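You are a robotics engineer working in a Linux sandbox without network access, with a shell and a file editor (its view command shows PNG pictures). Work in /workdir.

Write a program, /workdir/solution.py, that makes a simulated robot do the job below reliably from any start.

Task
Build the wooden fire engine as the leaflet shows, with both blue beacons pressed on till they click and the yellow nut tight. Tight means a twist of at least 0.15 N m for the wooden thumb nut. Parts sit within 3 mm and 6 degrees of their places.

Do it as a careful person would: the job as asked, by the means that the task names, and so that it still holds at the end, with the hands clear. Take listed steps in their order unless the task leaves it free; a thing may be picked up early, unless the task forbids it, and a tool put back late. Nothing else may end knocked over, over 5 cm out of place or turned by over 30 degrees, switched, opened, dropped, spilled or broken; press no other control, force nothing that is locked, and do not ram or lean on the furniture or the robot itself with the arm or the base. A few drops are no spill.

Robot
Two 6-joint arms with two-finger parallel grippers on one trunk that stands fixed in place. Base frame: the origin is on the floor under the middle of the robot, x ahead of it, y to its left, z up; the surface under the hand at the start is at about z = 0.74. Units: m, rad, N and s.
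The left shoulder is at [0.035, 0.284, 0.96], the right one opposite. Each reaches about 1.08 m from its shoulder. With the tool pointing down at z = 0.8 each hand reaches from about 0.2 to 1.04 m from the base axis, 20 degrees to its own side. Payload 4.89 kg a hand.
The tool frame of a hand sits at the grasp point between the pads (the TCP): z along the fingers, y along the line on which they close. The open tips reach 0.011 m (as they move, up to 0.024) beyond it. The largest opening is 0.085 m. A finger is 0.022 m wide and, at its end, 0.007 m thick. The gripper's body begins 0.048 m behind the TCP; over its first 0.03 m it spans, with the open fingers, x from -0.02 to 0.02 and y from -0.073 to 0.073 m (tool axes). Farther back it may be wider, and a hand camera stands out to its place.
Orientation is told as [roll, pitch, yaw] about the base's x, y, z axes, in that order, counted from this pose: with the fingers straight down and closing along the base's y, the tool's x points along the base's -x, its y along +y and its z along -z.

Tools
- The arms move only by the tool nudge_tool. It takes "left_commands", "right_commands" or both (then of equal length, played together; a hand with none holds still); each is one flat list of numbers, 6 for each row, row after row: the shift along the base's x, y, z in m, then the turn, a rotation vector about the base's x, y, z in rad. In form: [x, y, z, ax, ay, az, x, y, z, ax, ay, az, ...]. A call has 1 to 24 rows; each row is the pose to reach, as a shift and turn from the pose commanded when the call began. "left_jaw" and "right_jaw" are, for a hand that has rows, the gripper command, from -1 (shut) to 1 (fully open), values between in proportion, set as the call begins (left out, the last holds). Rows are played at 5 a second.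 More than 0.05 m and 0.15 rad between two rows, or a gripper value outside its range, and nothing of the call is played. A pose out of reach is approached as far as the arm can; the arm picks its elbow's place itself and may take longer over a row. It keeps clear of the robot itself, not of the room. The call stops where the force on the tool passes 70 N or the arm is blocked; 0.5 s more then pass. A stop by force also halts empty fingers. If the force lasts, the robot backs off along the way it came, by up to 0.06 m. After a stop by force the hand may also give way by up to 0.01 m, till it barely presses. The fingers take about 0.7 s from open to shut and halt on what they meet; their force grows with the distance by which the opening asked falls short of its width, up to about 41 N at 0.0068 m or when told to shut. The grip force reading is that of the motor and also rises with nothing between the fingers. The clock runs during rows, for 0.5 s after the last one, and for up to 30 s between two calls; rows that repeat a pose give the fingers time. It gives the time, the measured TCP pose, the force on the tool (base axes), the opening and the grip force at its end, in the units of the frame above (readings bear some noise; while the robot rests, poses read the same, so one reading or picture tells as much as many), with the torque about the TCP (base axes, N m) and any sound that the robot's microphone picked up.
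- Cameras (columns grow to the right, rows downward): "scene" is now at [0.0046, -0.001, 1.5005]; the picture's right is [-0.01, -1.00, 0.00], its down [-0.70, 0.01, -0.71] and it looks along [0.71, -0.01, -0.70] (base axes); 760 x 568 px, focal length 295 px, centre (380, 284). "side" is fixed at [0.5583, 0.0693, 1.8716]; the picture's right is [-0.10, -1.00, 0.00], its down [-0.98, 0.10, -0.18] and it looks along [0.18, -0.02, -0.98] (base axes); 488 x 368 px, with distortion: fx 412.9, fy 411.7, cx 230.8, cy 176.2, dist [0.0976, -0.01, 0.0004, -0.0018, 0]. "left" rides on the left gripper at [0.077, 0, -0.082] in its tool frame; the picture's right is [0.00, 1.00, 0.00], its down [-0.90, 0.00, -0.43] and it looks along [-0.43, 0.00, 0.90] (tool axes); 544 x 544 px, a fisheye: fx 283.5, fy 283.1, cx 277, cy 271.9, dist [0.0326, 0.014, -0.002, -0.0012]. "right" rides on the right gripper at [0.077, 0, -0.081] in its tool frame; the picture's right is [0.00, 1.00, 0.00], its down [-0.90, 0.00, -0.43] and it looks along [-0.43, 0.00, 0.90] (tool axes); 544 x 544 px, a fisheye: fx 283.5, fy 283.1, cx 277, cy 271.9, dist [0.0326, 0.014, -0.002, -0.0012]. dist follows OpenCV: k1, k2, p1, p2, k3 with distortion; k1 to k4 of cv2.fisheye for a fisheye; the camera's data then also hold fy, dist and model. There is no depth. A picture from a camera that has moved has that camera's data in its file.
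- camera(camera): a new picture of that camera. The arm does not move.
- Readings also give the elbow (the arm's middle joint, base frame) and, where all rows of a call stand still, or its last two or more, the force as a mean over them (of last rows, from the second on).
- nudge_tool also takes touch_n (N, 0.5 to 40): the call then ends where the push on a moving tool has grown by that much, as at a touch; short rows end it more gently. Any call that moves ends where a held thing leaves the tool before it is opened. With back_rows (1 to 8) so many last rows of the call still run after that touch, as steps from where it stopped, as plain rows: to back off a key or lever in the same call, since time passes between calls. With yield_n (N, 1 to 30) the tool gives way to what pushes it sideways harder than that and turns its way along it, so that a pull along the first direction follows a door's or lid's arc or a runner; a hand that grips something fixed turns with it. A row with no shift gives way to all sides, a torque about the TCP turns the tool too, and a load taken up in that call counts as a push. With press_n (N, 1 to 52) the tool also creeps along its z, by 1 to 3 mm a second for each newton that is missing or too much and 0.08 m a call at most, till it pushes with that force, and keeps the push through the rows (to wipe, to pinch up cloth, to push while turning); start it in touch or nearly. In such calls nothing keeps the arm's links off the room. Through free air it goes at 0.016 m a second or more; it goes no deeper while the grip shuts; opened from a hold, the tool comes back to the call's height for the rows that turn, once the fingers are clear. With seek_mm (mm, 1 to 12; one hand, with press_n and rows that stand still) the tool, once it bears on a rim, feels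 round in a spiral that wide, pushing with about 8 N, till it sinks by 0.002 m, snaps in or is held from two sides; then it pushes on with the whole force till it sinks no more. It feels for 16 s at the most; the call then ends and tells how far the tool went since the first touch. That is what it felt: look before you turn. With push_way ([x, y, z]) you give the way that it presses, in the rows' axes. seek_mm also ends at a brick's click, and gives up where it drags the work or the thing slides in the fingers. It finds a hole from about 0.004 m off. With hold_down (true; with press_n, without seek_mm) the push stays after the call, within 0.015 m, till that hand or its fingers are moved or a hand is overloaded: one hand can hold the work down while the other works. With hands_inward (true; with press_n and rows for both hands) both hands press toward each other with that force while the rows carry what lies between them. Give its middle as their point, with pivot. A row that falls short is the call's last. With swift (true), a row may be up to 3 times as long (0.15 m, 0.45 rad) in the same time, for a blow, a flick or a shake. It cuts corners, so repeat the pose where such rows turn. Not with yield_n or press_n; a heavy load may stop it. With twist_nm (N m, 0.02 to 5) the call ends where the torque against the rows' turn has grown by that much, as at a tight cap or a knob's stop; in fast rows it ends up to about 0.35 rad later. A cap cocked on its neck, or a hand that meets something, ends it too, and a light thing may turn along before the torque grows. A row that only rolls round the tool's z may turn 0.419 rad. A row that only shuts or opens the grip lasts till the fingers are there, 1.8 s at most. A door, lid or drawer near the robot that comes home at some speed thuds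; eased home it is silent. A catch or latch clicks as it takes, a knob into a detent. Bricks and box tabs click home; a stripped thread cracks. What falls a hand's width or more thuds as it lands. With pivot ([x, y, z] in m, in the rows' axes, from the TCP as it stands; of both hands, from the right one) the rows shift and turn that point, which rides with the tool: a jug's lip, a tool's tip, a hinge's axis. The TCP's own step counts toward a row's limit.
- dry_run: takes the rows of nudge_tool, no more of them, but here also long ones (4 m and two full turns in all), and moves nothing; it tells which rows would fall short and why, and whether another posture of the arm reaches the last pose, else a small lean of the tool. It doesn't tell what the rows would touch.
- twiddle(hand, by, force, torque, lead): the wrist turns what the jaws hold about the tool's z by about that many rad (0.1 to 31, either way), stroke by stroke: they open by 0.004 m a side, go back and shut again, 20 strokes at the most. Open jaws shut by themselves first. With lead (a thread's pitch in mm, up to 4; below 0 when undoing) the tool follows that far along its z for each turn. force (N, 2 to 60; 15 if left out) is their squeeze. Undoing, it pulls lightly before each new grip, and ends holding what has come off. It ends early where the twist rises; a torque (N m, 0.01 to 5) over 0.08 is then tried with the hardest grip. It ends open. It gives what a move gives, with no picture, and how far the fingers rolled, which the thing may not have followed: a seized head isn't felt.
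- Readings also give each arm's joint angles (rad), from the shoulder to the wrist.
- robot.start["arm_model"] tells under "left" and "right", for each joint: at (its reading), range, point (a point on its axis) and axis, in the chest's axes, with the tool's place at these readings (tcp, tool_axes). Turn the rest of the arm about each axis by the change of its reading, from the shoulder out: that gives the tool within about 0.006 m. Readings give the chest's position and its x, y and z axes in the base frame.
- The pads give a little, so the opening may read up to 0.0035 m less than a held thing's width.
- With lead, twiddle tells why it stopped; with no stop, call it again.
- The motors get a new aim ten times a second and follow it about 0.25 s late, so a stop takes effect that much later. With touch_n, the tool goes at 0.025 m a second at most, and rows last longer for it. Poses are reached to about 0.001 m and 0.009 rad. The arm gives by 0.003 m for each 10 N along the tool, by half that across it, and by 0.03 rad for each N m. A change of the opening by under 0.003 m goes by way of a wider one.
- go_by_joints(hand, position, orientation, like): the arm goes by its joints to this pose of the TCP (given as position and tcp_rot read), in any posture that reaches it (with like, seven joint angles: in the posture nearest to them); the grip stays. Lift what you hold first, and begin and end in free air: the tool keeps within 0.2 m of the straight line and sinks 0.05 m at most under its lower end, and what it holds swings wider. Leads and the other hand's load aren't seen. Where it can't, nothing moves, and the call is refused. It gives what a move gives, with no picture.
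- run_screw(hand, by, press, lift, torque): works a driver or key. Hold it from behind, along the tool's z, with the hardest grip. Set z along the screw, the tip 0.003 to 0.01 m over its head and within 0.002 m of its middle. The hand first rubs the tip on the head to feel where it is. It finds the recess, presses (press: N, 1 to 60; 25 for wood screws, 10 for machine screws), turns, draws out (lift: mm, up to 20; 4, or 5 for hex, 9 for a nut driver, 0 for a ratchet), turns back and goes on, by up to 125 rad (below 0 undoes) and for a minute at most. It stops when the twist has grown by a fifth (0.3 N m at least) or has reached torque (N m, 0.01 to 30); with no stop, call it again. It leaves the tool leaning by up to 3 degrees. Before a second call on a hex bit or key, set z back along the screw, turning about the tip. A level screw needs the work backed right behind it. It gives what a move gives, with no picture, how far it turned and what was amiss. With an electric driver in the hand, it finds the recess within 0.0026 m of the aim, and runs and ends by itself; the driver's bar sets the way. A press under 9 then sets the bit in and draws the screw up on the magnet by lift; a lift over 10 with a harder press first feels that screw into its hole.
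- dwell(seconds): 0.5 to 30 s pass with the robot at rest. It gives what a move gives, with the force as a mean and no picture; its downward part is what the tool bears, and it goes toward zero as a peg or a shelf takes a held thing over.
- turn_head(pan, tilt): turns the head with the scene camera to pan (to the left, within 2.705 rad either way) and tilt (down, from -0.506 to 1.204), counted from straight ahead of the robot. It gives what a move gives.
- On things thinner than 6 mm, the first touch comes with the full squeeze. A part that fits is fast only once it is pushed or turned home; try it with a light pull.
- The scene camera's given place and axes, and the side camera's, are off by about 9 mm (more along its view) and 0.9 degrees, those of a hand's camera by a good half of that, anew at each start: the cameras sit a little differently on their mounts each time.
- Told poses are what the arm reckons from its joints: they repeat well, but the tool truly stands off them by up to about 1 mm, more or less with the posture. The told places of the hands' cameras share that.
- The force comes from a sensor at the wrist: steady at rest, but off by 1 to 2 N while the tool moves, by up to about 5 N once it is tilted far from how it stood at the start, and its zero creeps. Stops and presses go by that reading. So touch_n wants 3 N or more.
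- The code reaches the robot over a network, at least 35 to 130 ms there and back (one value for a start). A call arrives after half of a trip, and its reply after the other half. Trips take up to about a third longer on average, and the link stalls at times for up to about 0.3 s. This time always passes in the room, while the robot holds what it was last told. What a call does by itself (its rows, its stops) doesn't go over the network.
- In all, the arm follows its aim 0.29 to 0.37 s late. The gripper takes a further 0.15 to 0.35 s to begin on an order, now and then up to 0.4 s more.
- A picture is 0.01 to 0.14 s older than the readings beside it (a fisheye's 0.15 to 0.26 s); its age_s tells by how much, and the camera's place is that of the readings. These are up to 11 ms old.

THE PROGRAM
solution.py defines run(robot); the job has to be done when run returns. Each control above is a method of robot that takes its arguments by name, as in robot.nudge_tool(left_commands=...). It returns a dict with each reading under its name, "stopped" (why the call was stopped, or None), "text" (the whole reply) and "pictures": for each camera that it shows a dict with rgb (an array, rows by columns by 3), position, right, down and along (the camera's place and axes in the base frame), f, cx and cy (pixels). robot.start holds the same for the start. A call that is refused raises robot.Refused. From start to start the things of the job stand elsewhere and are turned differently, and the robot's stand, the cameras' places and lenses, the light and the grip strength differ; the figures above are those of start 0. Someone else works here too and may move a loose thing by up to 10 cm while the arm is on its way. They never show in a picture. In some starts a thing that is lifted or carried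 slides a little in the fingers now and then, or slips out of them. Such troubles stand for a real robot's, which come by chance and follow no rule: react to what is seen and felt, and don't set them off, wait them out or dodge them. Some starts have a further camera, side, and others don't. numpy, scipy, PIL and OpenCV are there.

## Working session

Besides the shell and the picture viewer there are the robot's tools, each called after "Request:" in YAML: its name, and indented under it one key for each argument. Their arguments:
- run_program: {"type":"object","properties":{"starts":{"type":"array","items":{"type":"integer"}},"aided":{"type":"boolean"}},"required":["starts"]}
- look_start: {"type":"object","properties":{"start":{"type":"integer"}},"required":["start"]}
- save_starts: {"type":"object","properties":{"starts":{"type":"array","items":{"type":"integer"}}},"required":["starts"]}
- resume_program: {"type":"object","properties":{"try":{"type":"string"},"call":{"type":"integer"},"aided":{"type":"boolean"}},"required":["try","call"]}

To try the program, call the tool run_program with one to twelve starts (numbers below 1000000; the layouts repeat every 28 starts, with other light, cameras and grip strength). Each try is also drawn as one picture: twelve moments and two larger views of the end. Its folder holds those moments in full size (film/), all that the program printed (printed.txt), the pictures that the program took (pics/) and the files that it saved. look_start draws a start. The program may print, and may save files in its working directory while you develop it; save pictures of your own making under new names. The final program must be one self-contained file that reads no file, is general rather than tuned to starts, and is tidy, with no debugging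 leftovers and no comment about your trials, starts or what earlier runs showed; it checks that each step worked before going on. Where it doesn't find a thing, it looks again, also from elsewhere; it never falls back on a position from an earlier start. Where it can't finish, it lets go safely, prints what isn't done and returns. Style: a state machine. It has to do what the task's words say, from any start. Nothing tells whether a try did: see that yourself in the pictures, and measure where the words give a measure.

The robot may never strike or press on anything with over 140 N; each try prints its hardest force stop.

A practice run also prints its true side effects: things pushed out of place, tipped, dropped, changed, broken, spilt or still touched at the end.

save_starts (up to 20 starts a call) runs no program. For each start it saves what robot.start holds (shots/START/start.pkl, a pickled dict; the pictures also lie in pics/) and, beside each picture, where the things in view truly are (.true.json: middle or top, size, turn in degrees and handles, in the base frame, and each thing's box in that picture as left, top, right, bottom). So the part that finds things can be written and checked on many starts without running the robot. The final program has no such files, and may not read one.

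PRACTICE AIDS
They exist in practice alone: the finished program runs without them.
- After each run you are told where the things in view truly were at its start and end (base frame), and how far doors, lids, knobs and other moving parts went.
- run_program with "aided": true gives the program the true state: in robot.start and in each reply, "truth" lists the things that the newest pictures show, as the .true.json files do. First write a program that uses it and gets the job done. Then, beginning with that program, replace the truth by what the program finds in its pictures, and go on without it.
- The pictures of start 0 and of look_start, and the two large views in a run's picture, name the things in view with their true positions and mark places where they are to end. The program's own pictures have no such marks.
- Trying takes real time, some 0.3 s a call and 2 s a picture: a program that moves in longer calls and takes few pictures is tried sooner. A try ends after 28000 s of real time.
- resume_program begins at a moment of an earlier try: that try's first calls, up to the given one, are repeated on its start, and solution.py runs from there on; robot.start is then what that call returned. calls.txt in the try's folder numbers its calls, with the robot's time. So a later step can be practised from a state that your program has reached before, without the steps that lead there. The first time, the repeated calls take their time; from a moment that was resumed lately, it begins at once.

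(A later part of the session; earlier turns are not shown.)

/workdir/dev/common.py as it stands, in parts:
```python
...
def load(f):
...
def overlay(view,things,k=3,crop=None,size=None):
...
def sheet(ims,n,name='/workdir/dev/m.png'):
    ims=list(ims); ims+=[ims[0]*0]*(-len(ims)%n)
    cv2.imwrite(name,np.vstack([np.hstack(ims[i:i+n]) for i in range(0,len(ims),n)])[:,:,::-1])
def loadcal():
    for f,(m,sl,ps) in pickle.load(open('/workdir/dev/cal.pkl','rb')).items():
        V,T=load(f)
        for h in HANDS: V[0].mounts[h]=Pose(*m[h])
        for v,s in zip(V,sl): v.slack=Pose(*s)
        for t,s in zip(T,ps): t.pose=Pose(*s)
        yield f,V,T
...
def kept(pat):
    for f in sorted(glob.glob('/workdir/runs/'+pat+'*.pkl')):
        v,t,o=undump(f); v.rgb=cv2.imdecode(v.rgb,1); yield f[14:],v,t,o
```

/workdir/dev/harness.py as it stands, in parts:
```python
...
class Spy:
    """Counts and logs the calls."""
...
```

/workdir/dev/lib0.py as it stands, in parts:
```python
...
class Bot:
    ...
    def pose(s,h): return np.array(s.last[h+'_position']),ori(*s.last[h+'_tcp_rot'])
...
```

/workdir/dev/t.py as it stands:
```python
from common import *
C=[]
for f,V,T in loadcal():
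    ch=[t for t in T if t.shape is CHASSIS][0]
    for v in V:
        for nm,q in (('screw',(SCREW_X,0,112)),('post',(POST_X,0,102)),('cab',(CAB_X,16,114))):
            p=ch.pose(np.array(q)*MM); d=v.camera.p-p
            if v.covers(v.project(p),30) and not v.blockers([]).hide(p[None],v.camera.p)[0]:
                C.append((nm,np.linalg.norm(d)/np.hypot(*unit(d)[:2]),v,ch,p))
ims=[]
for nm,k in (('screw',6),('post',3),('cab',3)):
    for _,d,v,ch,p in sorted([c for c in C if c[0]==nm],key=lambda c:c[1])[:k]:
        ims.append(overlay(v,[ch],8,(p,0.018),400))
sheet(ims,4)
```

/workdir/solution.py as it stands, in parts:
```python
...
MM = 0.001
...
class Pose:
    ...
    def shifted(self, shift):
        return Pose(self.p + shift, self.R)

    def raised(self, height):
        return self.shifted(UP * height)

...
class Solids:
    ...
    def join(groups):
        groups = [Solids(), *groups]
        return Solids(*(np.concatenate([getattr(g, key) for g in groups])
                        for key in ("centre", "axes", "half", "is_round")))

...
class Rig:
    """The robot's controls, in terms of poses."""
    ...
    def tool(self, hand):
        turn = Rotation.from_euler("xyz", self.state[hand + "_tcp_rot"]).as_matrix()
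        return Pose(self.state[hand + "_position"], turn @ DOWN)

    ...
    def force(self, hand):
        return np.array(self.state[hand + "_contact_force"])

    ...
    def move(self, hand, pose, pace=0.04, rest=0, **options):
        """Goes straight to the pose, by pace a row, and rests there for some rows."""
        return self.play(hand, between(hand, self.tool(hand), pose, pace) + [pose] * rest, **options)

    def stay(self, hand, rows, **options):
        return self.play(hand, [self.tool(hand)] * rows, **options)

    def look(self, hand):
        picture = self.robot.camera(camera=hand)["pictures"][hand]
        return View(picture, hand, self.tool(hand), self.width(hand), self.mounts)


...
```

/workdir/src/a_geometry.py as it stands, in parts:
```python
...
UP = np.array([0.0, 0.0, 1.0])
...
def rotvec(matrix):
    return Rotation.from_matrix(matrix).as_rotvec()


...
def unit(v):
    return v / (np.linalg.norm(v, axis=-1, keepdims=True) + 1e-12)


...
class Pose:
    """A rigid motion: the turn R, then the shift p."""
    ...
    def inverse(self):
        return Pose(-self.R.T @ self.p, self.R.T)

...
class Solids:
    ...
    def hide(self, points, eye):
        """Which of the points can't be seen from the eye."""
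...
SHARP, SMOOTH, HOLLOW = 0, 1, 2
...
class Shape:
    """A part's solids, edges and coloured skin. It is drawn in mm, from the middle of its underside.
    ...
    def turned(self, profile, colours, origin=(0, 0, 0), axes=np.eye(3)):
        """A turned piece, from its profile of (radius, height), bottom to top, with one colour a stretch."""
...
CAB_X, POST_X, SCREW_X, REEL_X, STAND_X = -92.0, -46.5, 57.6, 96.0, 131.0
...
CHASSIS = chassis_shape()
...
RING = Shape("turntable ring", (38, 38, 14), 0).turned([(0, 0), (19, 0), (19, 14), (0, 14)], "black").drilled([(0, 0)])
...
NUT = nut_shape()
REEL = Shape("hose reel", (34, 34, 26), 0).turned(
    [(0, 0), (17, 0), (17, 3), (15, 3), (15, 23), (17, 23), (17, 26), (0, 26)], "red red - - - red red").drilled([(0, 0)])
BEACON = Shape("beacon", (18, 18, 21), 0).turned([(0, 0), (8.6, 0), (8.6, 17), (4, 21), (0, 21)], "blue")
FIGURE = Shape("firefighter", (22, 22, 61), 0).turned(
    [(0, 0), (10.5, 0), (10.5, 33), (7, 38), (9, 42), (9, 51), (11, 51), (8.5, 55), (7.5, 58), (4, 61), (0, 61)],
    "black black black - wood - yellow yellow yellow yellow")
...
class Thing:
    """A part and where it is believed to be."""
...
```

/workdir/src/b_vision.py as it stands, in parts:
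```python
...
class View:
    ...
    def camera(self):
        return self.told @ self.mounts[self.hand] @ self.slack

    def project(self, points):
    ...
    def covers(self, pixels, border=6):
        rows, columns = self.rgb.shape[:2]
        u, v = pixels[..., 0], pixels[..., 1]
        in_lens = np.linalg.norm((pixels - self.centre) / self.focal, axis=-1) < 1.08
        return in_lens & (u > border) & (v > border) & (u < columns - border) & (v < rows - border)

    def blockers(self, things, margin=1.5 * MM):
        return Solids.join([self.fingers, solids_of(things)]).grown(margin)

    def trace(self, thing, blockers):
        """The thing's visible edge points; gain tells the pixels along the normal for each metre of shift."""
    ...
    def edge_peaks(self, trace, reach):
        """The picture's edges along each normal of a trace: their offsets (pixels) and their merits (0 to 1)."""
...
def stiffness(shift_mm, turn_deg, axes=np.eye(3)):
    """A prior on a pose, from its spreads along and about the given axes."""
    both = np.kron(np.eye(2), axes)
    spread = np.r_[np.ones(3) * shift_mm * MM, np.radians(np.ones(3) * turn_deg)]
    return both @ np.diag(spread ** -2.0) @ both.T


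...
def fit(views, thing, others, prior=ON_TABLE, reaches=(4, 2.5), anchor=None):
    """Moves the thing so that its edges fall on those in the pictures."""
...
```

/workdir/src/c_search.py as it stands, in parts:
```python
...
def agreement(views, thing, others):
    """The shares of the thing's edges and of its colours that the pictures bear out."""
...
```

View /workdir/dev/m.png

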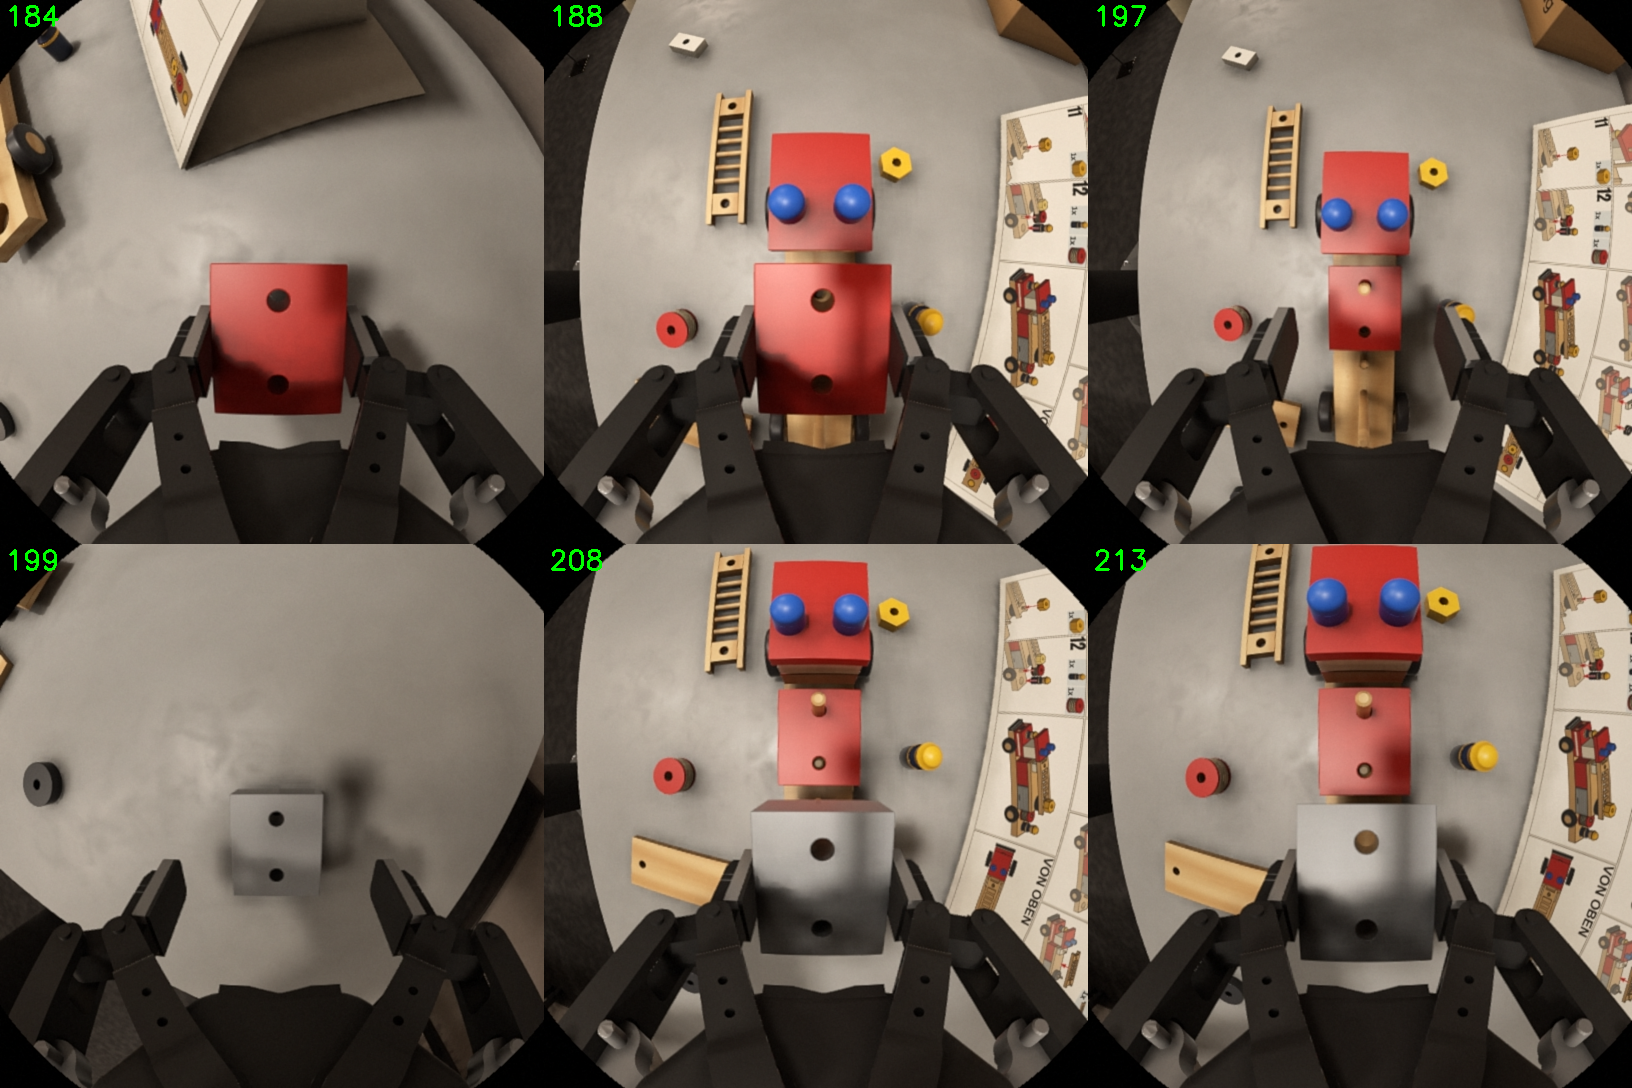

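```bash
cd /workdir && export OMP_NUM_THREADS=1 && sed -i '1a os.chdir("/workdir")' dev/common.py && rm dev/m.png && python dev/t.py
```

```text
(no output)
```

View /workdir/dev/m.png

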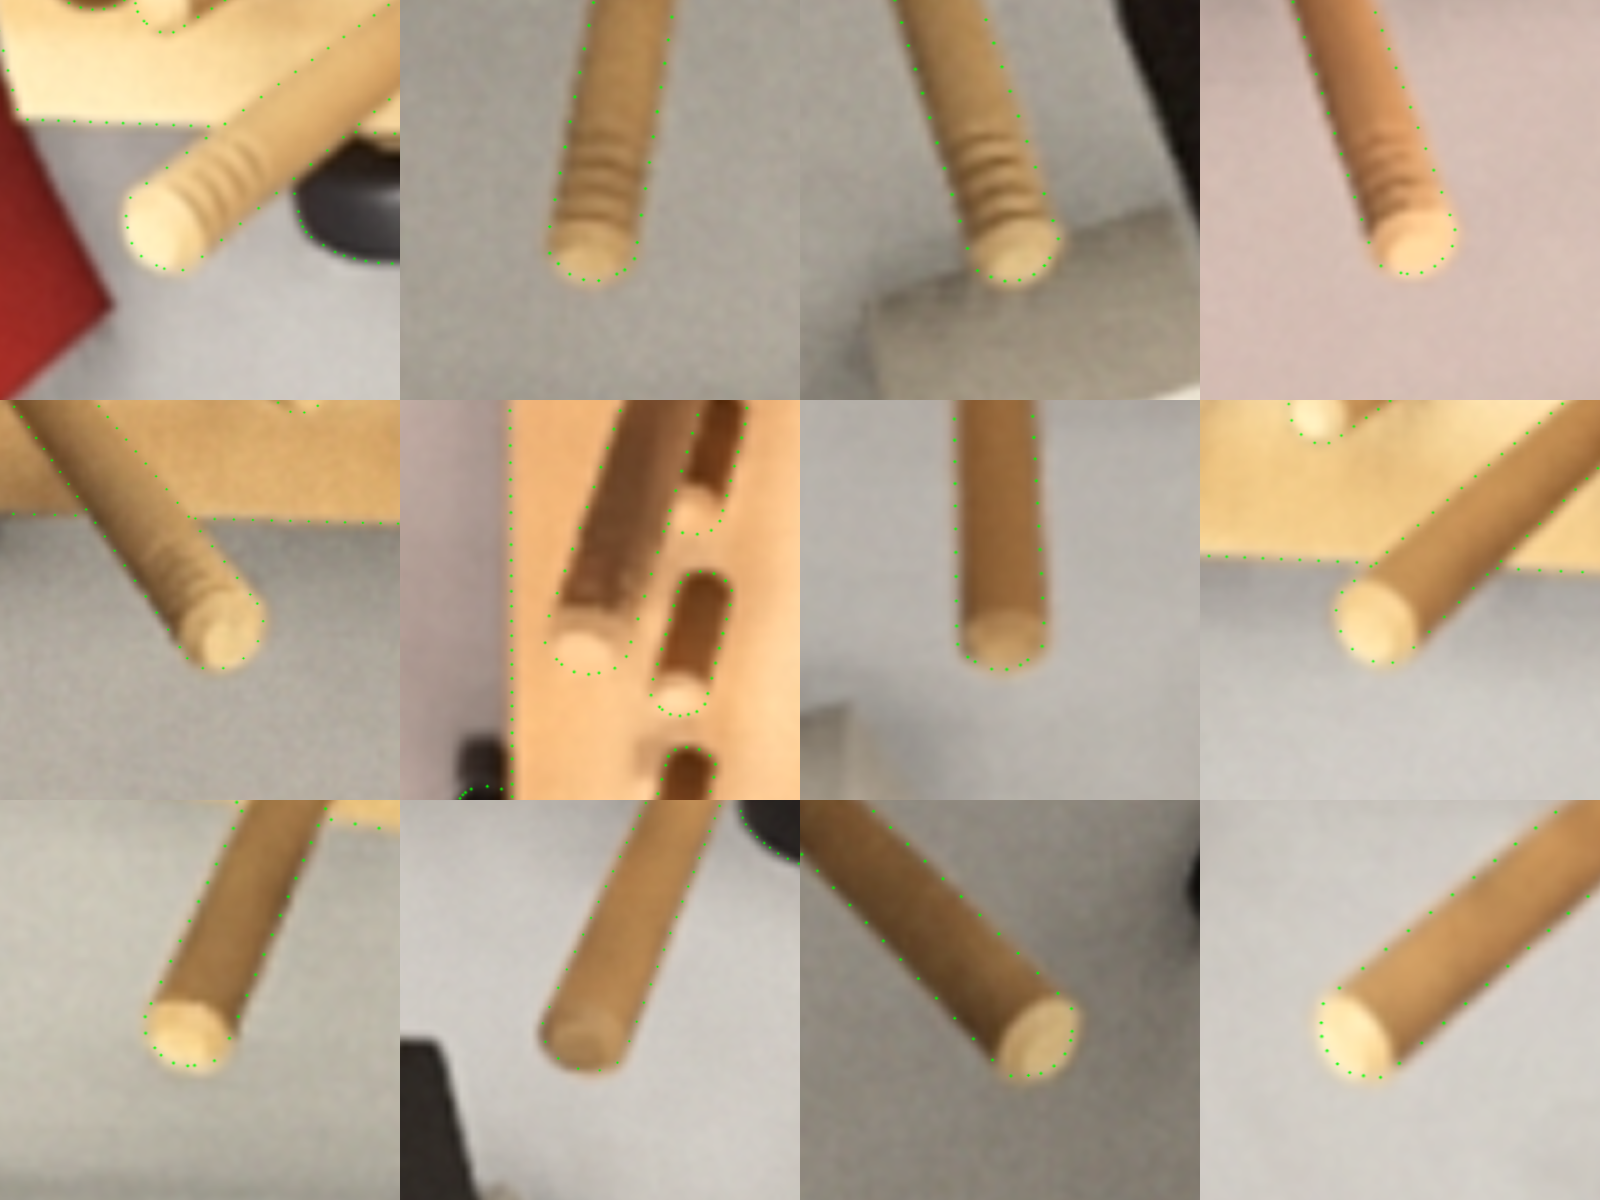

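```bash
cd /workdir && cat > dev/x2.py <<'E'


def run(robot):
    Spy(robot, 208)
    rig = Rig(SPY); h = 'right'; home = rig.tool(h)
    for n in (2, 2, 3, 3, 6, 6):
        rig.stay(h, n)
    print(rig.state['text']); print([k for k in rig.state])
    for dx, dy in ((-4,0),(-3,0),(-2,0),(-1,0),(0,0),(1,0),(2,0),(-1,1),(-1,2),(-1,3),(-1,-1),(-1,-2),(-1,-3)):
        top = home.shifted([dx * MM, dy * MM, 0])
        rig.move(h, top, rest=2); rig.stay(h, 4); f0 = rig.force(h); out = []
        for k in range(2, 9):
            rig.move(h, top.raised(-k * MM), rest=1); rig.stay(h, 3)
            f = rig.force(h) - f0; out.append('%.1f' % f[2])
            if f[2] > 1.5: break
        print(dx, dy, (rig.tool(h).p - home.p) * 1000, f, ' '.join(out))
        rig.move(h, top, rest=1)
        if (dx, dy) in ((2, 0), (-1, 3), (-1, -3)):
            rig.look(h); print([(t['name'][:6], t['centre'], t['yaw'], t.get('tilt')) for t in SPY.truth if t['name'][:6] in ('fire e', 'locker')])
E
cat src/[a-e]_*.py dev/harness.py dev/x2.py > solution.py
```

```text
(no output)
```

Request:
resume_program:
  try: "012_start26"
  call: 208
  aided: true

```text
start 26: the program ran to its end; ended at 638 s after 182 calls; force stops 0; side effects: fe locker is still touched; picture: runs/013_start26/film.png
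truly, at the start (base frame, m): fire engine chassis middle [0.865, 0.03, 0.808], turned -90.0 degrees; cab block middle [0.672, 0.134, 0.753], turned -165.0 degrees; cab wall middle [0.928, 0.456, 0.759], turned -74.0 degrees; cab roof middle [0.98, 0.341, 0.745], turned -17.0 degrees; firefighter figure middle [0.759, 0.447, 0.77], turned -151.0 degrees; firefighter figure middle [0.952, 0.043, 0.77], turned 158.0 degrees; water tank block middle [0.996, -0.268, 0.758], turned -123.0 degrees; locker block middle [0.768, -0.417, 0.758], turned 30.0 degrees; deck board middle [0.726, -0.076, 0.745], turned -13.0 degrees; ladder rest middle [0.707, 0.355, 0.747], turned 61.0 degrees; turntable ring middle [0.706, -0.22, 0.747], turned 167.0 degrees; toy ladder middle [0.778, 0.198, 0.746], turned 90.0 degrees; hose reel middle [0.729, 0.029, 0.753], turned -171.0 degrees; blue beacon middle [0.915, 0.263, 0.75], turned -26.0 degrees; blue beacon middle [0.699, 0.234, 0.75], turned 153.0 degrees; wooden thumb nut middle [0.936, 0.184, 0.748], turned -54.0 degrees
truly, at the end (base frame, m): fire engine chassis middle [0.867, 0.026, 0.808], turned -90.0 degrees; cab block middle [0.867, 0.133, 0.789], turned -90.0 degrees; cab wall middle [0.867, 0.114, 0.821], turned -90.0 degrees; cab roof middle [0.867, 0.125, 0.845], turned -90.0 degrees; firefighter figure middle [0.866, 0.149, 0.806], turned -166.0 degrees; firefighter figure middle [0.952, 0.043, 0.77], turned 158.0 degrees; water tank block middle [0.867, 0.05, 0.794], turned -90.0 degrees; locker block middle [0.867, -0.018, 0.881], turned 89.0 degrees; deck board middle [0.726, -0.076, 0.745], turned -13.0 degrees; ladder rest middle [0.707, 0.355, 0.747], turned 61.0 degrees; turntable ring middle [0.706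, -0.22, 0.747], turned 167.0 degrees; toy ladder middle [0.778, 0.198, 0.746], turned 90.0 degrees; hose reel middle [0.729, 0.029, 0.753], turned -171.0 degrees; blue beacon middle [0.883, 0.113, 0.861], turned -29.0 degrees; blue beacon middle [0.85, 0.113, 0.862], turned 143.0 degrees; wooden thumb nut middle [0.936, 0.184, 0.748], turned -54.0 degrees
clock: 415.2
left_position: [0.5008, 0.4999, 1.0803]
left_tcp_rot: [0.003, -0.005, 0.0]
left_contact_force: [0.2, 0.5, 0.1]
left_mean force: [-0.01, 0.28, 0.24]
left_ft_torque: [-0.06, 0.05, 0.03]
left_width: 0.0265
left_gripper_force: 0.1
left_joint angles: [-0.483, -0.147, 0.0, 1.868, 1.728, 1.571, -0.483]
left_elbow: [0.009, 0.385, 1.3799]
right_position: [0.8676, -0.016, 0.899]
right_tcp_rot: [0.004, 0.26, -1.571]
right_contact_force: [0.3, 0.2, -0.1]
right_mean force: [0.23, 0.21, -0.12]
right_ft_torque: [-0.08, 0.05, 0.0]
right_width: 0.0562
right_gripper_force: 23.5
right_joint angles: [0.248, 1.084, 0.0, 0.572, 1.724, 1.319, 1.827]
right_elbow: [0.4221, -0.321, 1.1589]
right joints allow a turn about the tool's z of: [1.222, -4.887]
chest position: [0.0001, -0.0002, 0.9601]
chest axes: [[1.0, 0.0, 0.0], [0.0, 1.0, 0.0], [0.0, 0.0, 1.0]]
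head pan, tilt: [0.033, 0.747]
['stopped', 'text', 'clock', 'left_position', 'left_tcp_rot', 'left_contact_force', 'left_mean force', 'left_ft_torque', 'left_width', 'left_gripper_force', 'left_joint angles', 'left_elbow', 'right_position', 'right_tcp_rot', 'right_contact_force', 'right_mean force', 'right_ft_torque', 'right_width', 'right_gripper_force', 'right_joint angles', 'right_elbow', "right joints allow a turn about the tool's z of", 'chest position', 'chest axes', 'head pan, tilt', 'truth', 'pictures']
-4 0 [-3.6  0.5 -5.4] [ 1.5 -0.1  2.5] -0.7 -0.2 0.4 0.5 2.5
-3 0 [-2.7  0.1 -8.1] [-0.2 -0.1  0.1] 0.5 0.8 0.3 0.0 0.1 0.5 0.1
-2 0 [-1.9  0.5 -8.1] [ 0.3 -0.3  0.5] 0.3 0.0 0.1 0.3 0.7 0.5 0.5
-1 0 [-1.1 -0.6 -4.8] [-1.4 -0.2  1.9] 0.1 -0.1 0.1 1.9
0 0 [ 0.  -0.2 -3.7] [-0.4 -0.2  3. ] -0.1 0.0 -0.9 3.0
1 0 [ 1.4  0.  -3.9] [0.2 0.3 3.2] -0.7 -0.4 -0.7 3.2
2 0 [ 2.4  0.3 -2.9] [0.7 0.4 1.6] 1.1 1.6
[('fire e', [0.866, 0.028, 0.808], -90.0, 0), ('locker', [0.87, -0.015, 0.881], 90.0, 1)]
-1 1 [-1.6  2.  -5.3] [-2.4  0.4  3.2] 0.0 0.3 0.0 1.5 3.2
-1 2 [-1.3  1.1 -5.5] [-1.8 -0.1  2.1] -0.2 -0.3 0.1 0.6 2.1
-1 3 [-1.2  3.2 -3.8] [0.2 0.4 1.9] -0.7 -0.4 1.9
[('fire e', [0.866, 0.028, 0.808], -90.0, 0), ('locker', [0.867, -0.012, 0.879], 90.0, 1)]
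-1 -1 [-0.7 -1.1 -8.1] [-1.2  0.   0.8] 0.2 0.4 0.4 0.4 0.4 0.1 0.8
-1 -2 [-0.6 -1.6 -8.2] [-0.3  0.3 -0.3] -0.1 0.6 0.4 -0.2 1.4 0.6 -0.3
-1 -3 [-0.7 -2.9 -8.4] [ 0.5  0.5 -0.1] 0.0 -0.3 -0.7 -0.1 0.2 -0.3 -0.1
[('fire e', [0.867, 0.026, 0.808], -90.0, 0), ('locker', [0.867, -0.018, 0.881], 89.0, 0)]
```

```bash
cd /workdir; sed -n 7,75p runs/013_start26/log.txt | grep -v 'rows3\|rows4' | awk '{print $1,$5,$6,$7,$8,$9,$10}' | paste - - ; sed -n 215,222p runs/013_start26/calls.txt | cut -c1-200; tail -3 runs/013_start26/calls.txt | cut -c1-300
```

```text
#217 [0.8636, -0.0157, 0.8971] [0.004, 0.26, -1.571]	#219 [0.8637, -0.0157, 0.8967] [0.004, 0.26, -1.571]
#221 [0.864, -0.0156, 0.8944] [0.004, 0.26, -1.571]	#223 [0.864, -0.0156, 0.8944] [0.004, 0.26, -1.571]
#225 [0.8642, -0.0156, 0.8939] [0.005, 0.26, -1.571]	#227 [0.8642, -0.0167, 0.8983] [0.004, 0.26, -1.571]
#230 [0.8644, -0.0156, 0.8979] [0.004, 0.26, -1.571]	#232 [0.8644, -0.0155, 0.8954] [0.004, 0.26, -1.571]
#234 [0.8643, -0.0166, 0.8952] [0.004, 0.26, -1.571]	#236 [0.8644, -0.0154, 0.8938] [0.004, 0.26, -1.571]
#238 [0.8641, -0.0172, 0.8936] [0.004, 0.26, -1.571]	#240 [0.865, -0.0161, 0.8923] [0.004, 0.26, -1.571]
#242 [0.8649, -0.0159, 0.8909] [0.004, 0.26, -1.571]	#244 [0.8649, -0.0162, 0.8987] [0.004, 0.26, -1.571]
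#247 [0.8657, -0.0158, 0.8969] [0.004, 0.26, -1.571]	#249 [0.8657, -0.0157, 0.8964] [0.004, 0.26, -1.571]
#251 [0.8657, -0.0158, 0.8951] [0.004, 0.26, -1.571]	#253 [0.8659, -0.0157, 0.8936] [0.004, 0.26, -1.571]
#255 [0.8658, -0.0157, 0.8935] [0.004, 0.26, -1.571]	#257 [0.8657, -0.0157, 0.8923] [0.004, 0.26, -1.571]
#259 [0.8657, -0.0155, 0.891] [0.004, 0.26, -1.571]	#261 [0.8658, -0.0167, 0.8991] [0.004, 0.26, -1.571]
#264 [0.8666, -0.0156, 0.8984] [0.004, 0.26, -1.571]	#266 [0.8667, -0.0155, 0.8963] [0.004, 0.26, -1.571]
#268 [0.867, -0.0165, 0.8951] [0.004, 0.26, -1.571]	#270 [0.8665, -0.0165, 0.8945] [0.002, 0.26, -1.573]
#272 [0.8665, -0.0142, 0.8989] [0.004, 0.26, -1.571]	#275 [0.8676, -0.0152, 0.8972] [0.004, 0.26, -1.571]
#277 [0.8675, -0.0161, 0.8959] [0.004, 0.26, -1.571]	#279 [0.8675, -0.0161, 0.8956] [0.004, 0.26, -1.571]
#281 [0.8676, -0.0161, 0.8954] [0.004, 0.26, -1.571]	#283 [0.8678, -0.0162, 0.8979] [0.004, 0.26, -1.571]
215 416.6 s nudge_tool
216 418.1 s nudge_tool
217 419.3 s nudge_tool
218 420.6 s nudge_tool
219 421.8 s nudge_tool
220 423.2 s nudge_tool
221 424.3 s nudge_tool
222 425.7 s nudge_tool
388 637.1 s nudge_tool
389 638.3 s nudge_tool
390 638.4 s camera
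```

```bash
cd /workdir && export OMP_NUM_THREADS=1 && cat > dev/t.py <<'E'
from common import *
C=[]
for f,V,T in loadcal():
    for t in T:
        if t.shape in (FIGURE,BEACON,REEL,NUT,RING):
          for v in V:
            p=t.middle; d=v.camera.p-p
            if v.covers(v.project(p),40) and not v.blockers([o for o in T if o is not t],.004).hide(t.pose(t.shape.edges[:,:3]),v.camera.p).any():
                C.append((t.shape,np.linalg.norm(d)/np.hypot(*unit(d)[:2])**1.5,v,t,p))
ims=[]
for nm,k,r in ((FIGURE,6,.036),(BEACON,3,.018),(REEL,3,.027)):
    for _,d,v,ch,p in sorted([c for c in C if c[0]==nm],key=lambda c:c[1])[:k]:
        im=overlay(v,[ch],7,(p,r),400); ims.append((255*(im/255)**.7).astype(np.uint8))
sheet(ims,4)
E
python dev/t.py
```

```text
(no output)
```

View /workdir/dev/m.png

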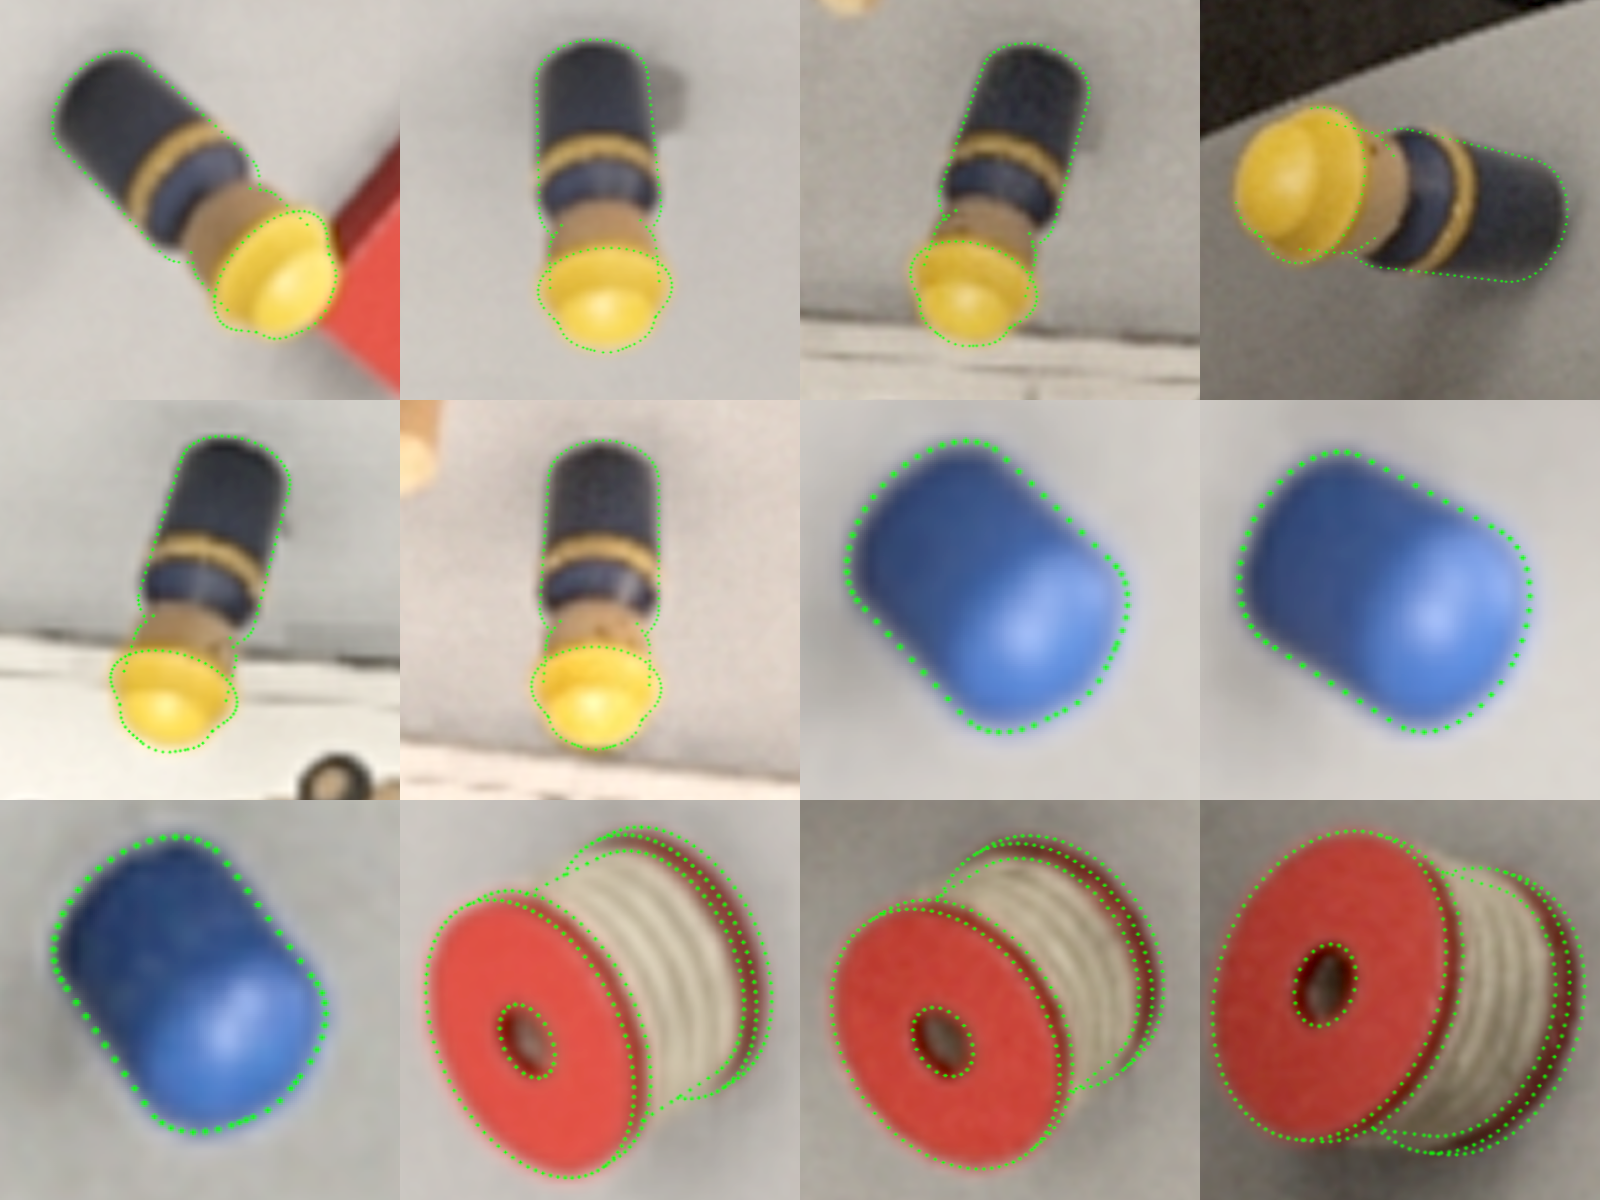

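```bash
cd /workdir && export OMP_NUM_THREADS=1 && python - <<'E'
import json,cv2,numpy as np
d=json.load(open('shots/0/pics/000_scene.true.json'))
print({k:(v if k!='things' else '') for k,v in d.items()})
for t in d['things']:
    if 'figure' in t['name'] or 'rest' in t['name'] or 'chassis' in t['name']: print(t)
a=cv2.imread('dev/leaf0.png'); b=cv2.imread('dev/leaf2.png')
top=np.hstack([cv2.resize(a[y-90:y+90,x-90:x+90],(500,500),interpolation=cv2.INTER_CUBIC) for x,y in ((1510,150),(265,830),(890,870))])
cv2.imwrite('dev/m.png',np.vstack([top,cv2.resize(b,(1500,1000))]))
E
```

```text
{'time_s': 0.0, 'things': ''}
{'name': 'fire engine chassis', 'centre': [0.826, -0.006, 0.808], 'size': [0.307, 0.06, 0.105], 'yaw': -92.0, 'tilt': 0, 'foot_top_z': [0.756, 0.861], 'box': [337, 248, 421, 279]}
{'name': 'firefighter figure', 'centre': [0.907, 0.238, 0.77], 'size': [0.022, 0.022, 0.061], 'yaw': -180.0, 'tilt': 0, 'foot_top_z': [0.74, 0.801], 'box': [314, 250, 321, 264]}
{'name': 'firefighter figure', 'centre': [0.616, -0.288, 0.77], 'size': [0.022, 0.022, 0.061], 'yaw': -145.0, 'tilt': 0, 'foot_top_z': [0.74, 0.801], 'box': [461, 306, 471, 321]}
{'name': 'ladder rest', 'centre': [0.662, 0.087, 0.747], 'size': [0.022, 0.044, 0.014], 'yaw': 54.0, 'tilt': 0, 'foot_top_z': [0.74, 0.754], 'box': [346, 301, 359, 314]}
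```

View /workdir/dev/m.png

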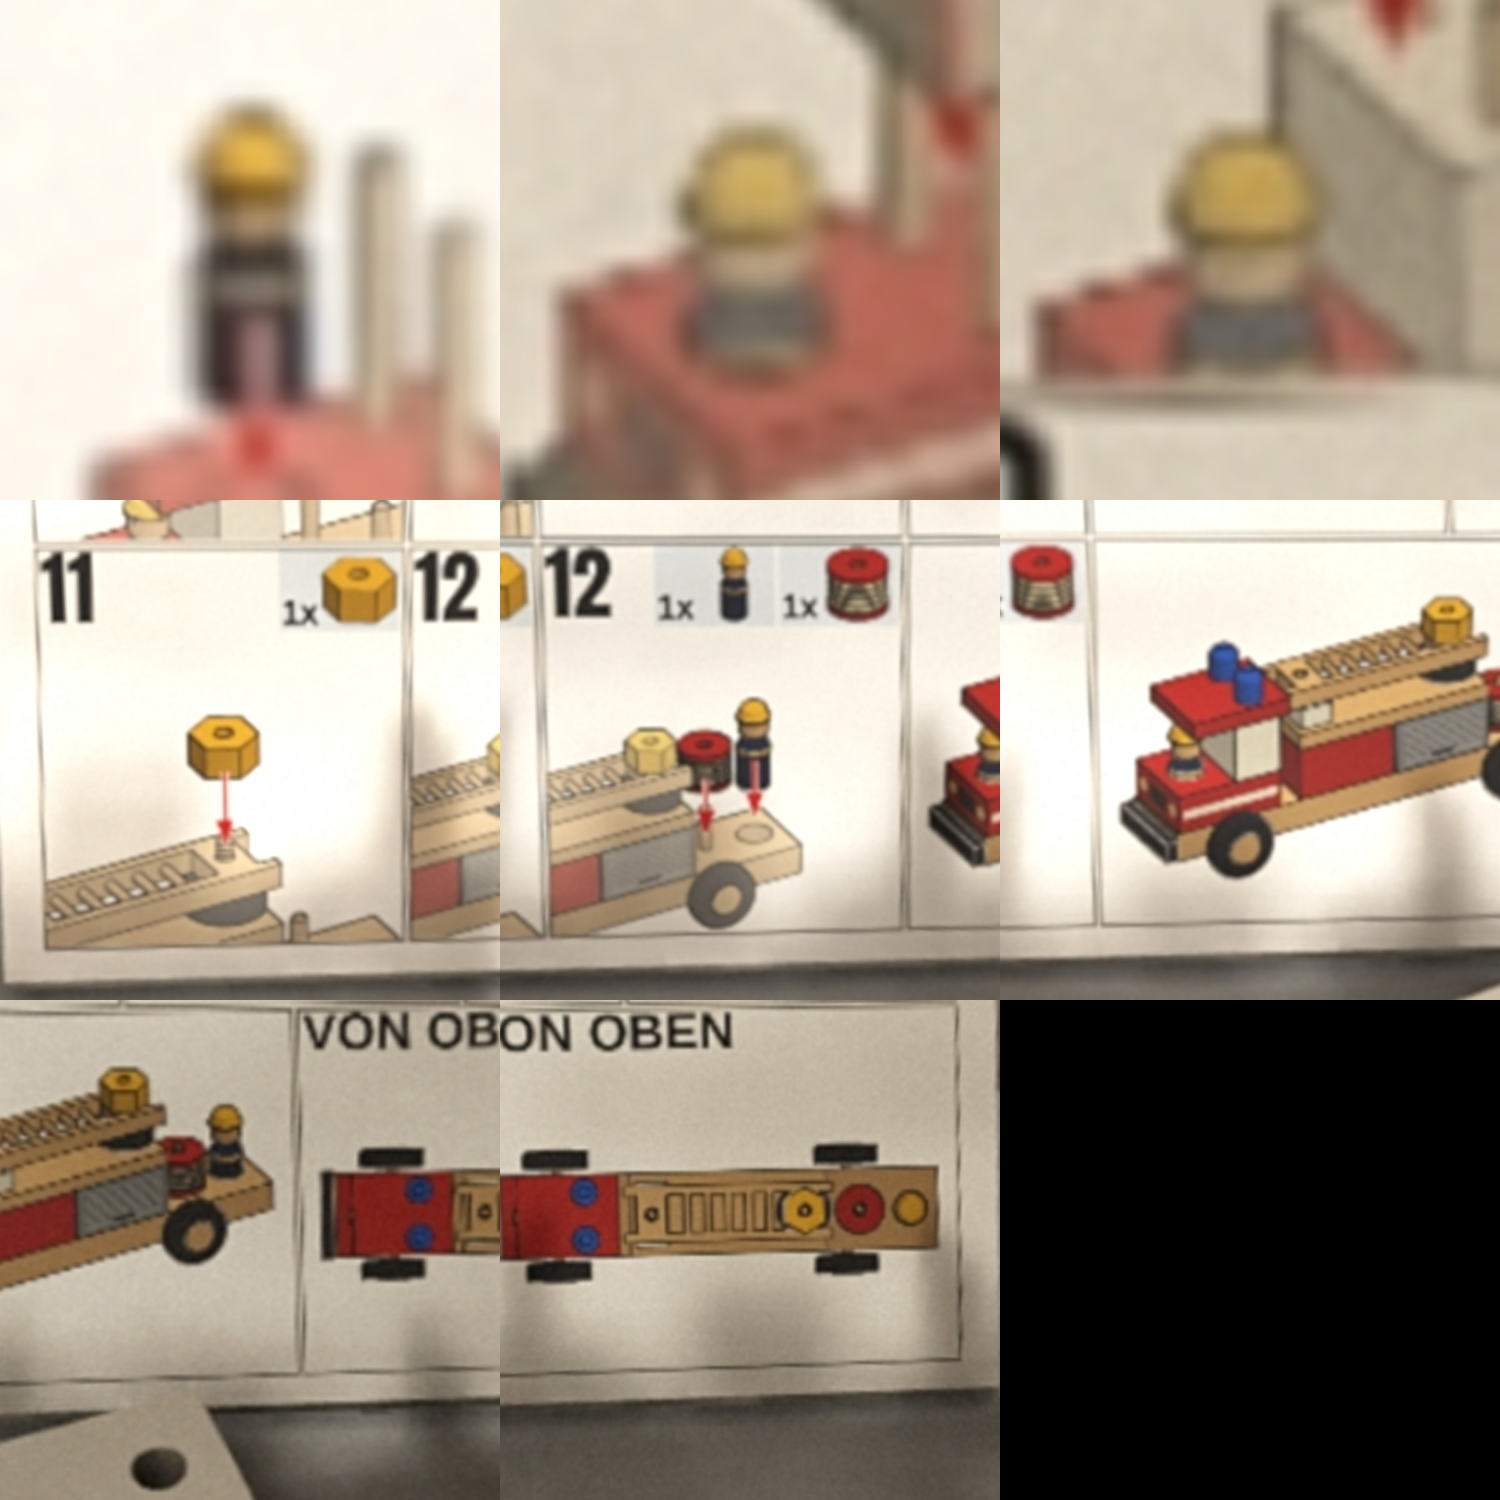

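```bash
cd /workdir && export OMP_NUM_THREADS=1 && cat > dev/t.py <<'E'
import common
from common import *
D=list(loadcal())
for g in (1.0,1.6,2.2):
    common.smoothed=functools.lru_cache(maxsize=24)(lambda view: cv2.GaussianBlur((255*(view.rgb/255)**g).astype(np.float32),(0,0),0.7))
    print('gamma',g)
    for x,y,top,c in ((CAB_X,16,122,1),(CAB_X,-16,122,1),(POST_X,0,108,1),(-10.5,0,58,1),(21.6,0,58,1),(SCREW_X,0,120,1.5),(REEL_X,0,66,1)):
        s=Shape('pin',(8,8,20),0).turned([(4,max(top-25,40)),(4,top-c),(4-c,top),(0,top)],'wood'); s.edges[s.edges[:,2]<(top-.5)*MM,12]=SHARP
        R=[];W=[]
        for f,V,T in D:
            ch=[t for t in T if t.shape is CHASSIS][0]; t=Thing(s,ch.pose@Pose([x*MM,y*MM,0])); tip=t.pose(UP*top*MM)
            vs=[v for v in V if np.linalg.norm(v.camera.p-tip)<.26]
            fit(vs,t,[],stiffness(2,.001),(3,2)); R.append((ch.pose.inverse()@t.pose).p*1000+[0,0,top])
            for v in vs:
                tr=v.trace(t,v.blockers([]))
                if len(tr.points)<5: continue
                o,m=v.edge_peaks(tr,2); q=tr.points-t.pose.p; lim=q[:,2]<(top-c-.3)*MM; q[:,2]=0
                W+=list((o[:,0]*np.sign((tr.gain*q).sum(1)))[lim&(m[:,0]>.5)])
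        print(' ',np.median(R,0),np.std(R,0),'limb px %.2f'%np.median(W))
    for f,v,t,o in kept('0[01][92]*/views/*held'):
        if f[18:21] in ('110','112','114','130','132','156','184','186','188','204','206','208'):
            p=t.pose; A=np.c_[np.cross(v.tool.R[:,1],UP),v.tool.R[:,1],UP]
            fit([v],t,o,stiffness(5,.05,A),(5,3,2)); print('   ',f[18:],(t.pose.p-v.tool.p)@A*1000,np.round(agreement([v],t,o),2))
E
python dev/t.py
```

```text
gamma 1.0
  [-91.96  15.96 120.93] [0.07 0.05 0.1 ] limb px -0.17
  [-91.97 -16.03 120.61] [0.07 0.06 0.14] limb px -0.22
  [-46.78  -0.13 107.81] [0.07 0.07 0.08] limb px -0.19
  [-10.43   0.15  57.34] [0.06 0.08 0.12] limb px -0.19
  [21.59  0.04 57.78] [0.07 0.1  0.09] limb px -0.15
  [ 57.67  -0.07 119.  ] [0.07 0.06 0.13] limb px -0.24
  [95.95 -0.03 66.12] [0.15 0.2  0.29] limb px -0.12
    110_held_roof.pkl [ -1.65  -0.48 -23.99] [0.87 0.99]
    112_held_roof.pkl [ -0.56  -0.48 -23.84] [0.83 0.99]
    114_held_roof.pkl [ -0.68  -0.64 -23.95] [0.85 0.99]
    130_held_beacon.pkl [ -2.84   0.98 -25.78] [0.73 0.83]
    132_held_beacon.pkl [ -3.11   0.59 -25.81] [0.72 0.89]
    156_held_beacon.pkl [ -3.29   0.56 -26.8 ] [0.73 0.9 ]
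    184_held_tank.pkl [ -3.52   1.54 -36.55] [0.82 0.99]
    186_held_tank.pkl [ -2.99   1.98 -36.94] [0.79 0.99]
    188_held_tank.pkl [ -2.7    2.1  -36.43] [0.8  0.99]
    204_held_locker.pkl [ -2.55   0.69 -35.7 ] [0.87 0.82]
    206_held_locker.pkl [ -1.21   2.06 -36.05] [0.85 0.75]
    208_held_locker.pkl [ -0.95   1.95 -36.14] [0.86 0.77]
gamma 1.6
  [-91.94  15.97 120.96] [0.07 0.05 0.11] limb px -0.08
  [-91.94 -16.03 120.67] [0.07 0.05 0.13] limb px -0.16
  [-46.76  -0.09 107.85] [0.06 0.06 0.07] limb px -0.12
  [-10.42   0.2   57.36] [0.07 0.08 0.14] limb px -0.12
  [21.6   0.03 57.83] [0.09 0.11 0.14] limb px -0.07
  [ 57.66  -0.07 119.01] [0.06 0.06 0.13] limb px -0.17
  [95.93  0.02 66.07] [0.14 0.16 0.27] limb px -0.07
    110_held_roof.pkl [ -1.65  -0.51 -23.93] [0.87 0.99]
    112_held_roof.pkl [ -0.54  -0.47 -23.8 ] [0.83 0.99]
    114_held_roof.pkl [ -0.67  -0.63 -23.9 ] [0.84 0.99]
    130_held_beacon.pkl [ -3.11   0.91 -25.33] [0.72 0.61]
    132_held_beacon.pkl [ -3.07   0.53 -25.72] [0.71 0.65]
    156_held_beacon.pkl [ -3.53   0.53 -26.37] [0.73 0.74]
    184_held_tank.pkl [ -3.54   1.51 -36.39] [0.77 0.99]
    186_held_tank.pkl [ -3.03   1.98 -36.77] [0.77 0.99]
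    188_held_tank.pkl [ -2.7    2.09 -36.32] [0.78 0.99]
    204_held_locker.pkl [ -2.54   0.66 -35.71] [0.86 0.61]
    206_held_locker.pkl [ -1.2    2.04 -36.  ] [0.84 0.54]
    208_held_locker.pkl [ -0.94   1.92 -36.09] [0.84 0.55]
gamma 2.2
  [-91.93  15.99 120.93] [0.07 0.05 0.11] limb px -0.03
  [-91.9  -16.03 120.71] [0.06 0.05 0.12] limb px -0.11
  [-46.74  -0.08 107.89] [0.07 0.05 0.07] limb px -0.07
  [-10.42   0.2   57.34] [0.07 0.08 0.14] limb px -0.07
  [21.58  0.03 57.93] [0.1  0.11 0.17] limb px -0.00
  [ 57.66  -0.08 119.03] [0.06 0.06 0.13] limb px -0.11
  [95.92  0.04 66.06] [0.17 0.15 0.23] limb px -0.03
    110_held_roof.pkl [ -1.63  -0.53 -23.91] [0.82 0.98]
    112_held_roof.pkl [ -0.53  -0.46 -23.77] [0.81 0.99]
    114_held_roof.pkl [ -0.65  -0.62 -23.86] [0.83 0.99]
    130_held_beacon.pkl [ -3.3    0.89 -25.01] [0.71 0.41]
    132_held_beacon.pkl [ -3.08   0.47 -25.63] [0.71 0.37]
    156_held_beacon.pkl [ -3.72   0.5  -26.05] [0.72 0.43]
    184_held_tank.pkl [ -3.56   1.45 -36.31] [0.72 0.97]
    186_held_tank.pkl [ -3.05   1.97 -36.66] [0.7  0.98]
    188_held_tank.pkl [ -2.69   2.06 -36.26] [0.7  0.98]
    204_held_locker.pkl [ -2.52   0.63 -35.7 ] [0.84 0.46]
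    206_held_locker.pkl [ -1.19   2.01 -35.93] [0.8  0.49]
    208_held_locker.pkl [ -0.94   1.9  -36.03] [0.8  0.49]
```

```bash
cd /workdir && export OMP_NUM_THREADS=1 && cat > dev/t.py <<'E'
from common import *
for f,v,t,o in kept('0[01][92]*/views/*held'):
    if f[18:21] in ('110','112','114','130','132','156','158','184','186','188','204','206','208'):
        r=v.tool.inverse()@v.told; A=np.c_[np.cross(v.tool.R[:,1],UP),v.tool.R[:,1],UP]
        fit([v],t,o,stiffness(5,.05,A),(5,3,2))
        print(f[18:],r.p*1000,rotvec(r.R)*1000,v.project(t.pose(UP*t.shape.size[2])),v.told.p*1000)
E
python dev/t.py
```

```text
110_held_roof.pkl [ 77.83  -0.81 -81.84] [-348.36 -348.13 1540.7 ] [293.38 356.6 ] [1038.6  325.4  888.2]
112_held_roof.pkl [ 76.66  -0.76 -82.33] [-347.72 -348.94 1540.8 ] [293.5  356.43] [867.   70.9 984.7]
114_held_roof.pkl [ 76.98  -1.04 -82.11] [-348.97 -348.12 1541.63] [293.58 356.46] [866.1  69.9 983.3]
130_held_beacon.pkl [ 77.84   0.75 -82.13] [-348.35 -349.46 1540.97] [294.56 364.92] [946.6 315.9 892.4]
132_held_beacon.pkl [ 77.87   0.24 -81.77] [-348.75 -348.52 1540.41] [294.64 364.91] [924.6 161.  987. ]
156_held_beacon.pkl [ 77.72   0.33 -81.98] [-347.07 -348.09 1540.81] [294.42 362.95] [751.4 264.4 892. ]
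158_held_beacon.pkl [ 77.43   0.28 -82.02] [-348.31 -349.08 1542.26] [294.44 362.97] [901.4 149.8 989.4]
184_held_tank.pkl [ 78.11   1.45 -80.71] [-347.82 -350.26 1541.59] [277.85 343.53] [1015.9 -239.7  912.4]
186_held_tank.pkl [ 77.6    1.66 -80.61] [-348.29 -349.44 1540.02] [278.01 343.49] [867.7  88.1 997.3]
188_held_tank.pkl [ 77.54   1.76 -81.19] [-348.41 -349.34 1540.19] [278.05 343.52] [868.9  88.2 995. ]
204_held_locker.pkl [ 78.82   0.48 -81.08] [-348.85 -348.43 1541.01] [277.66 347.44] [ 814.6 -390.2  905.3]
206_held_locker.pkl [ 77.53   1.84 -81.31] [-348.02 -348.34 1542.18] [277.92 347.2 ] [870.5  38.  998.7]
208_held_locker.pkl [ 77.29   1.63 -81.26] [-348.55 -347.8  1541.49] [277.89 347.18] [869.1  37.9 997.5]
```

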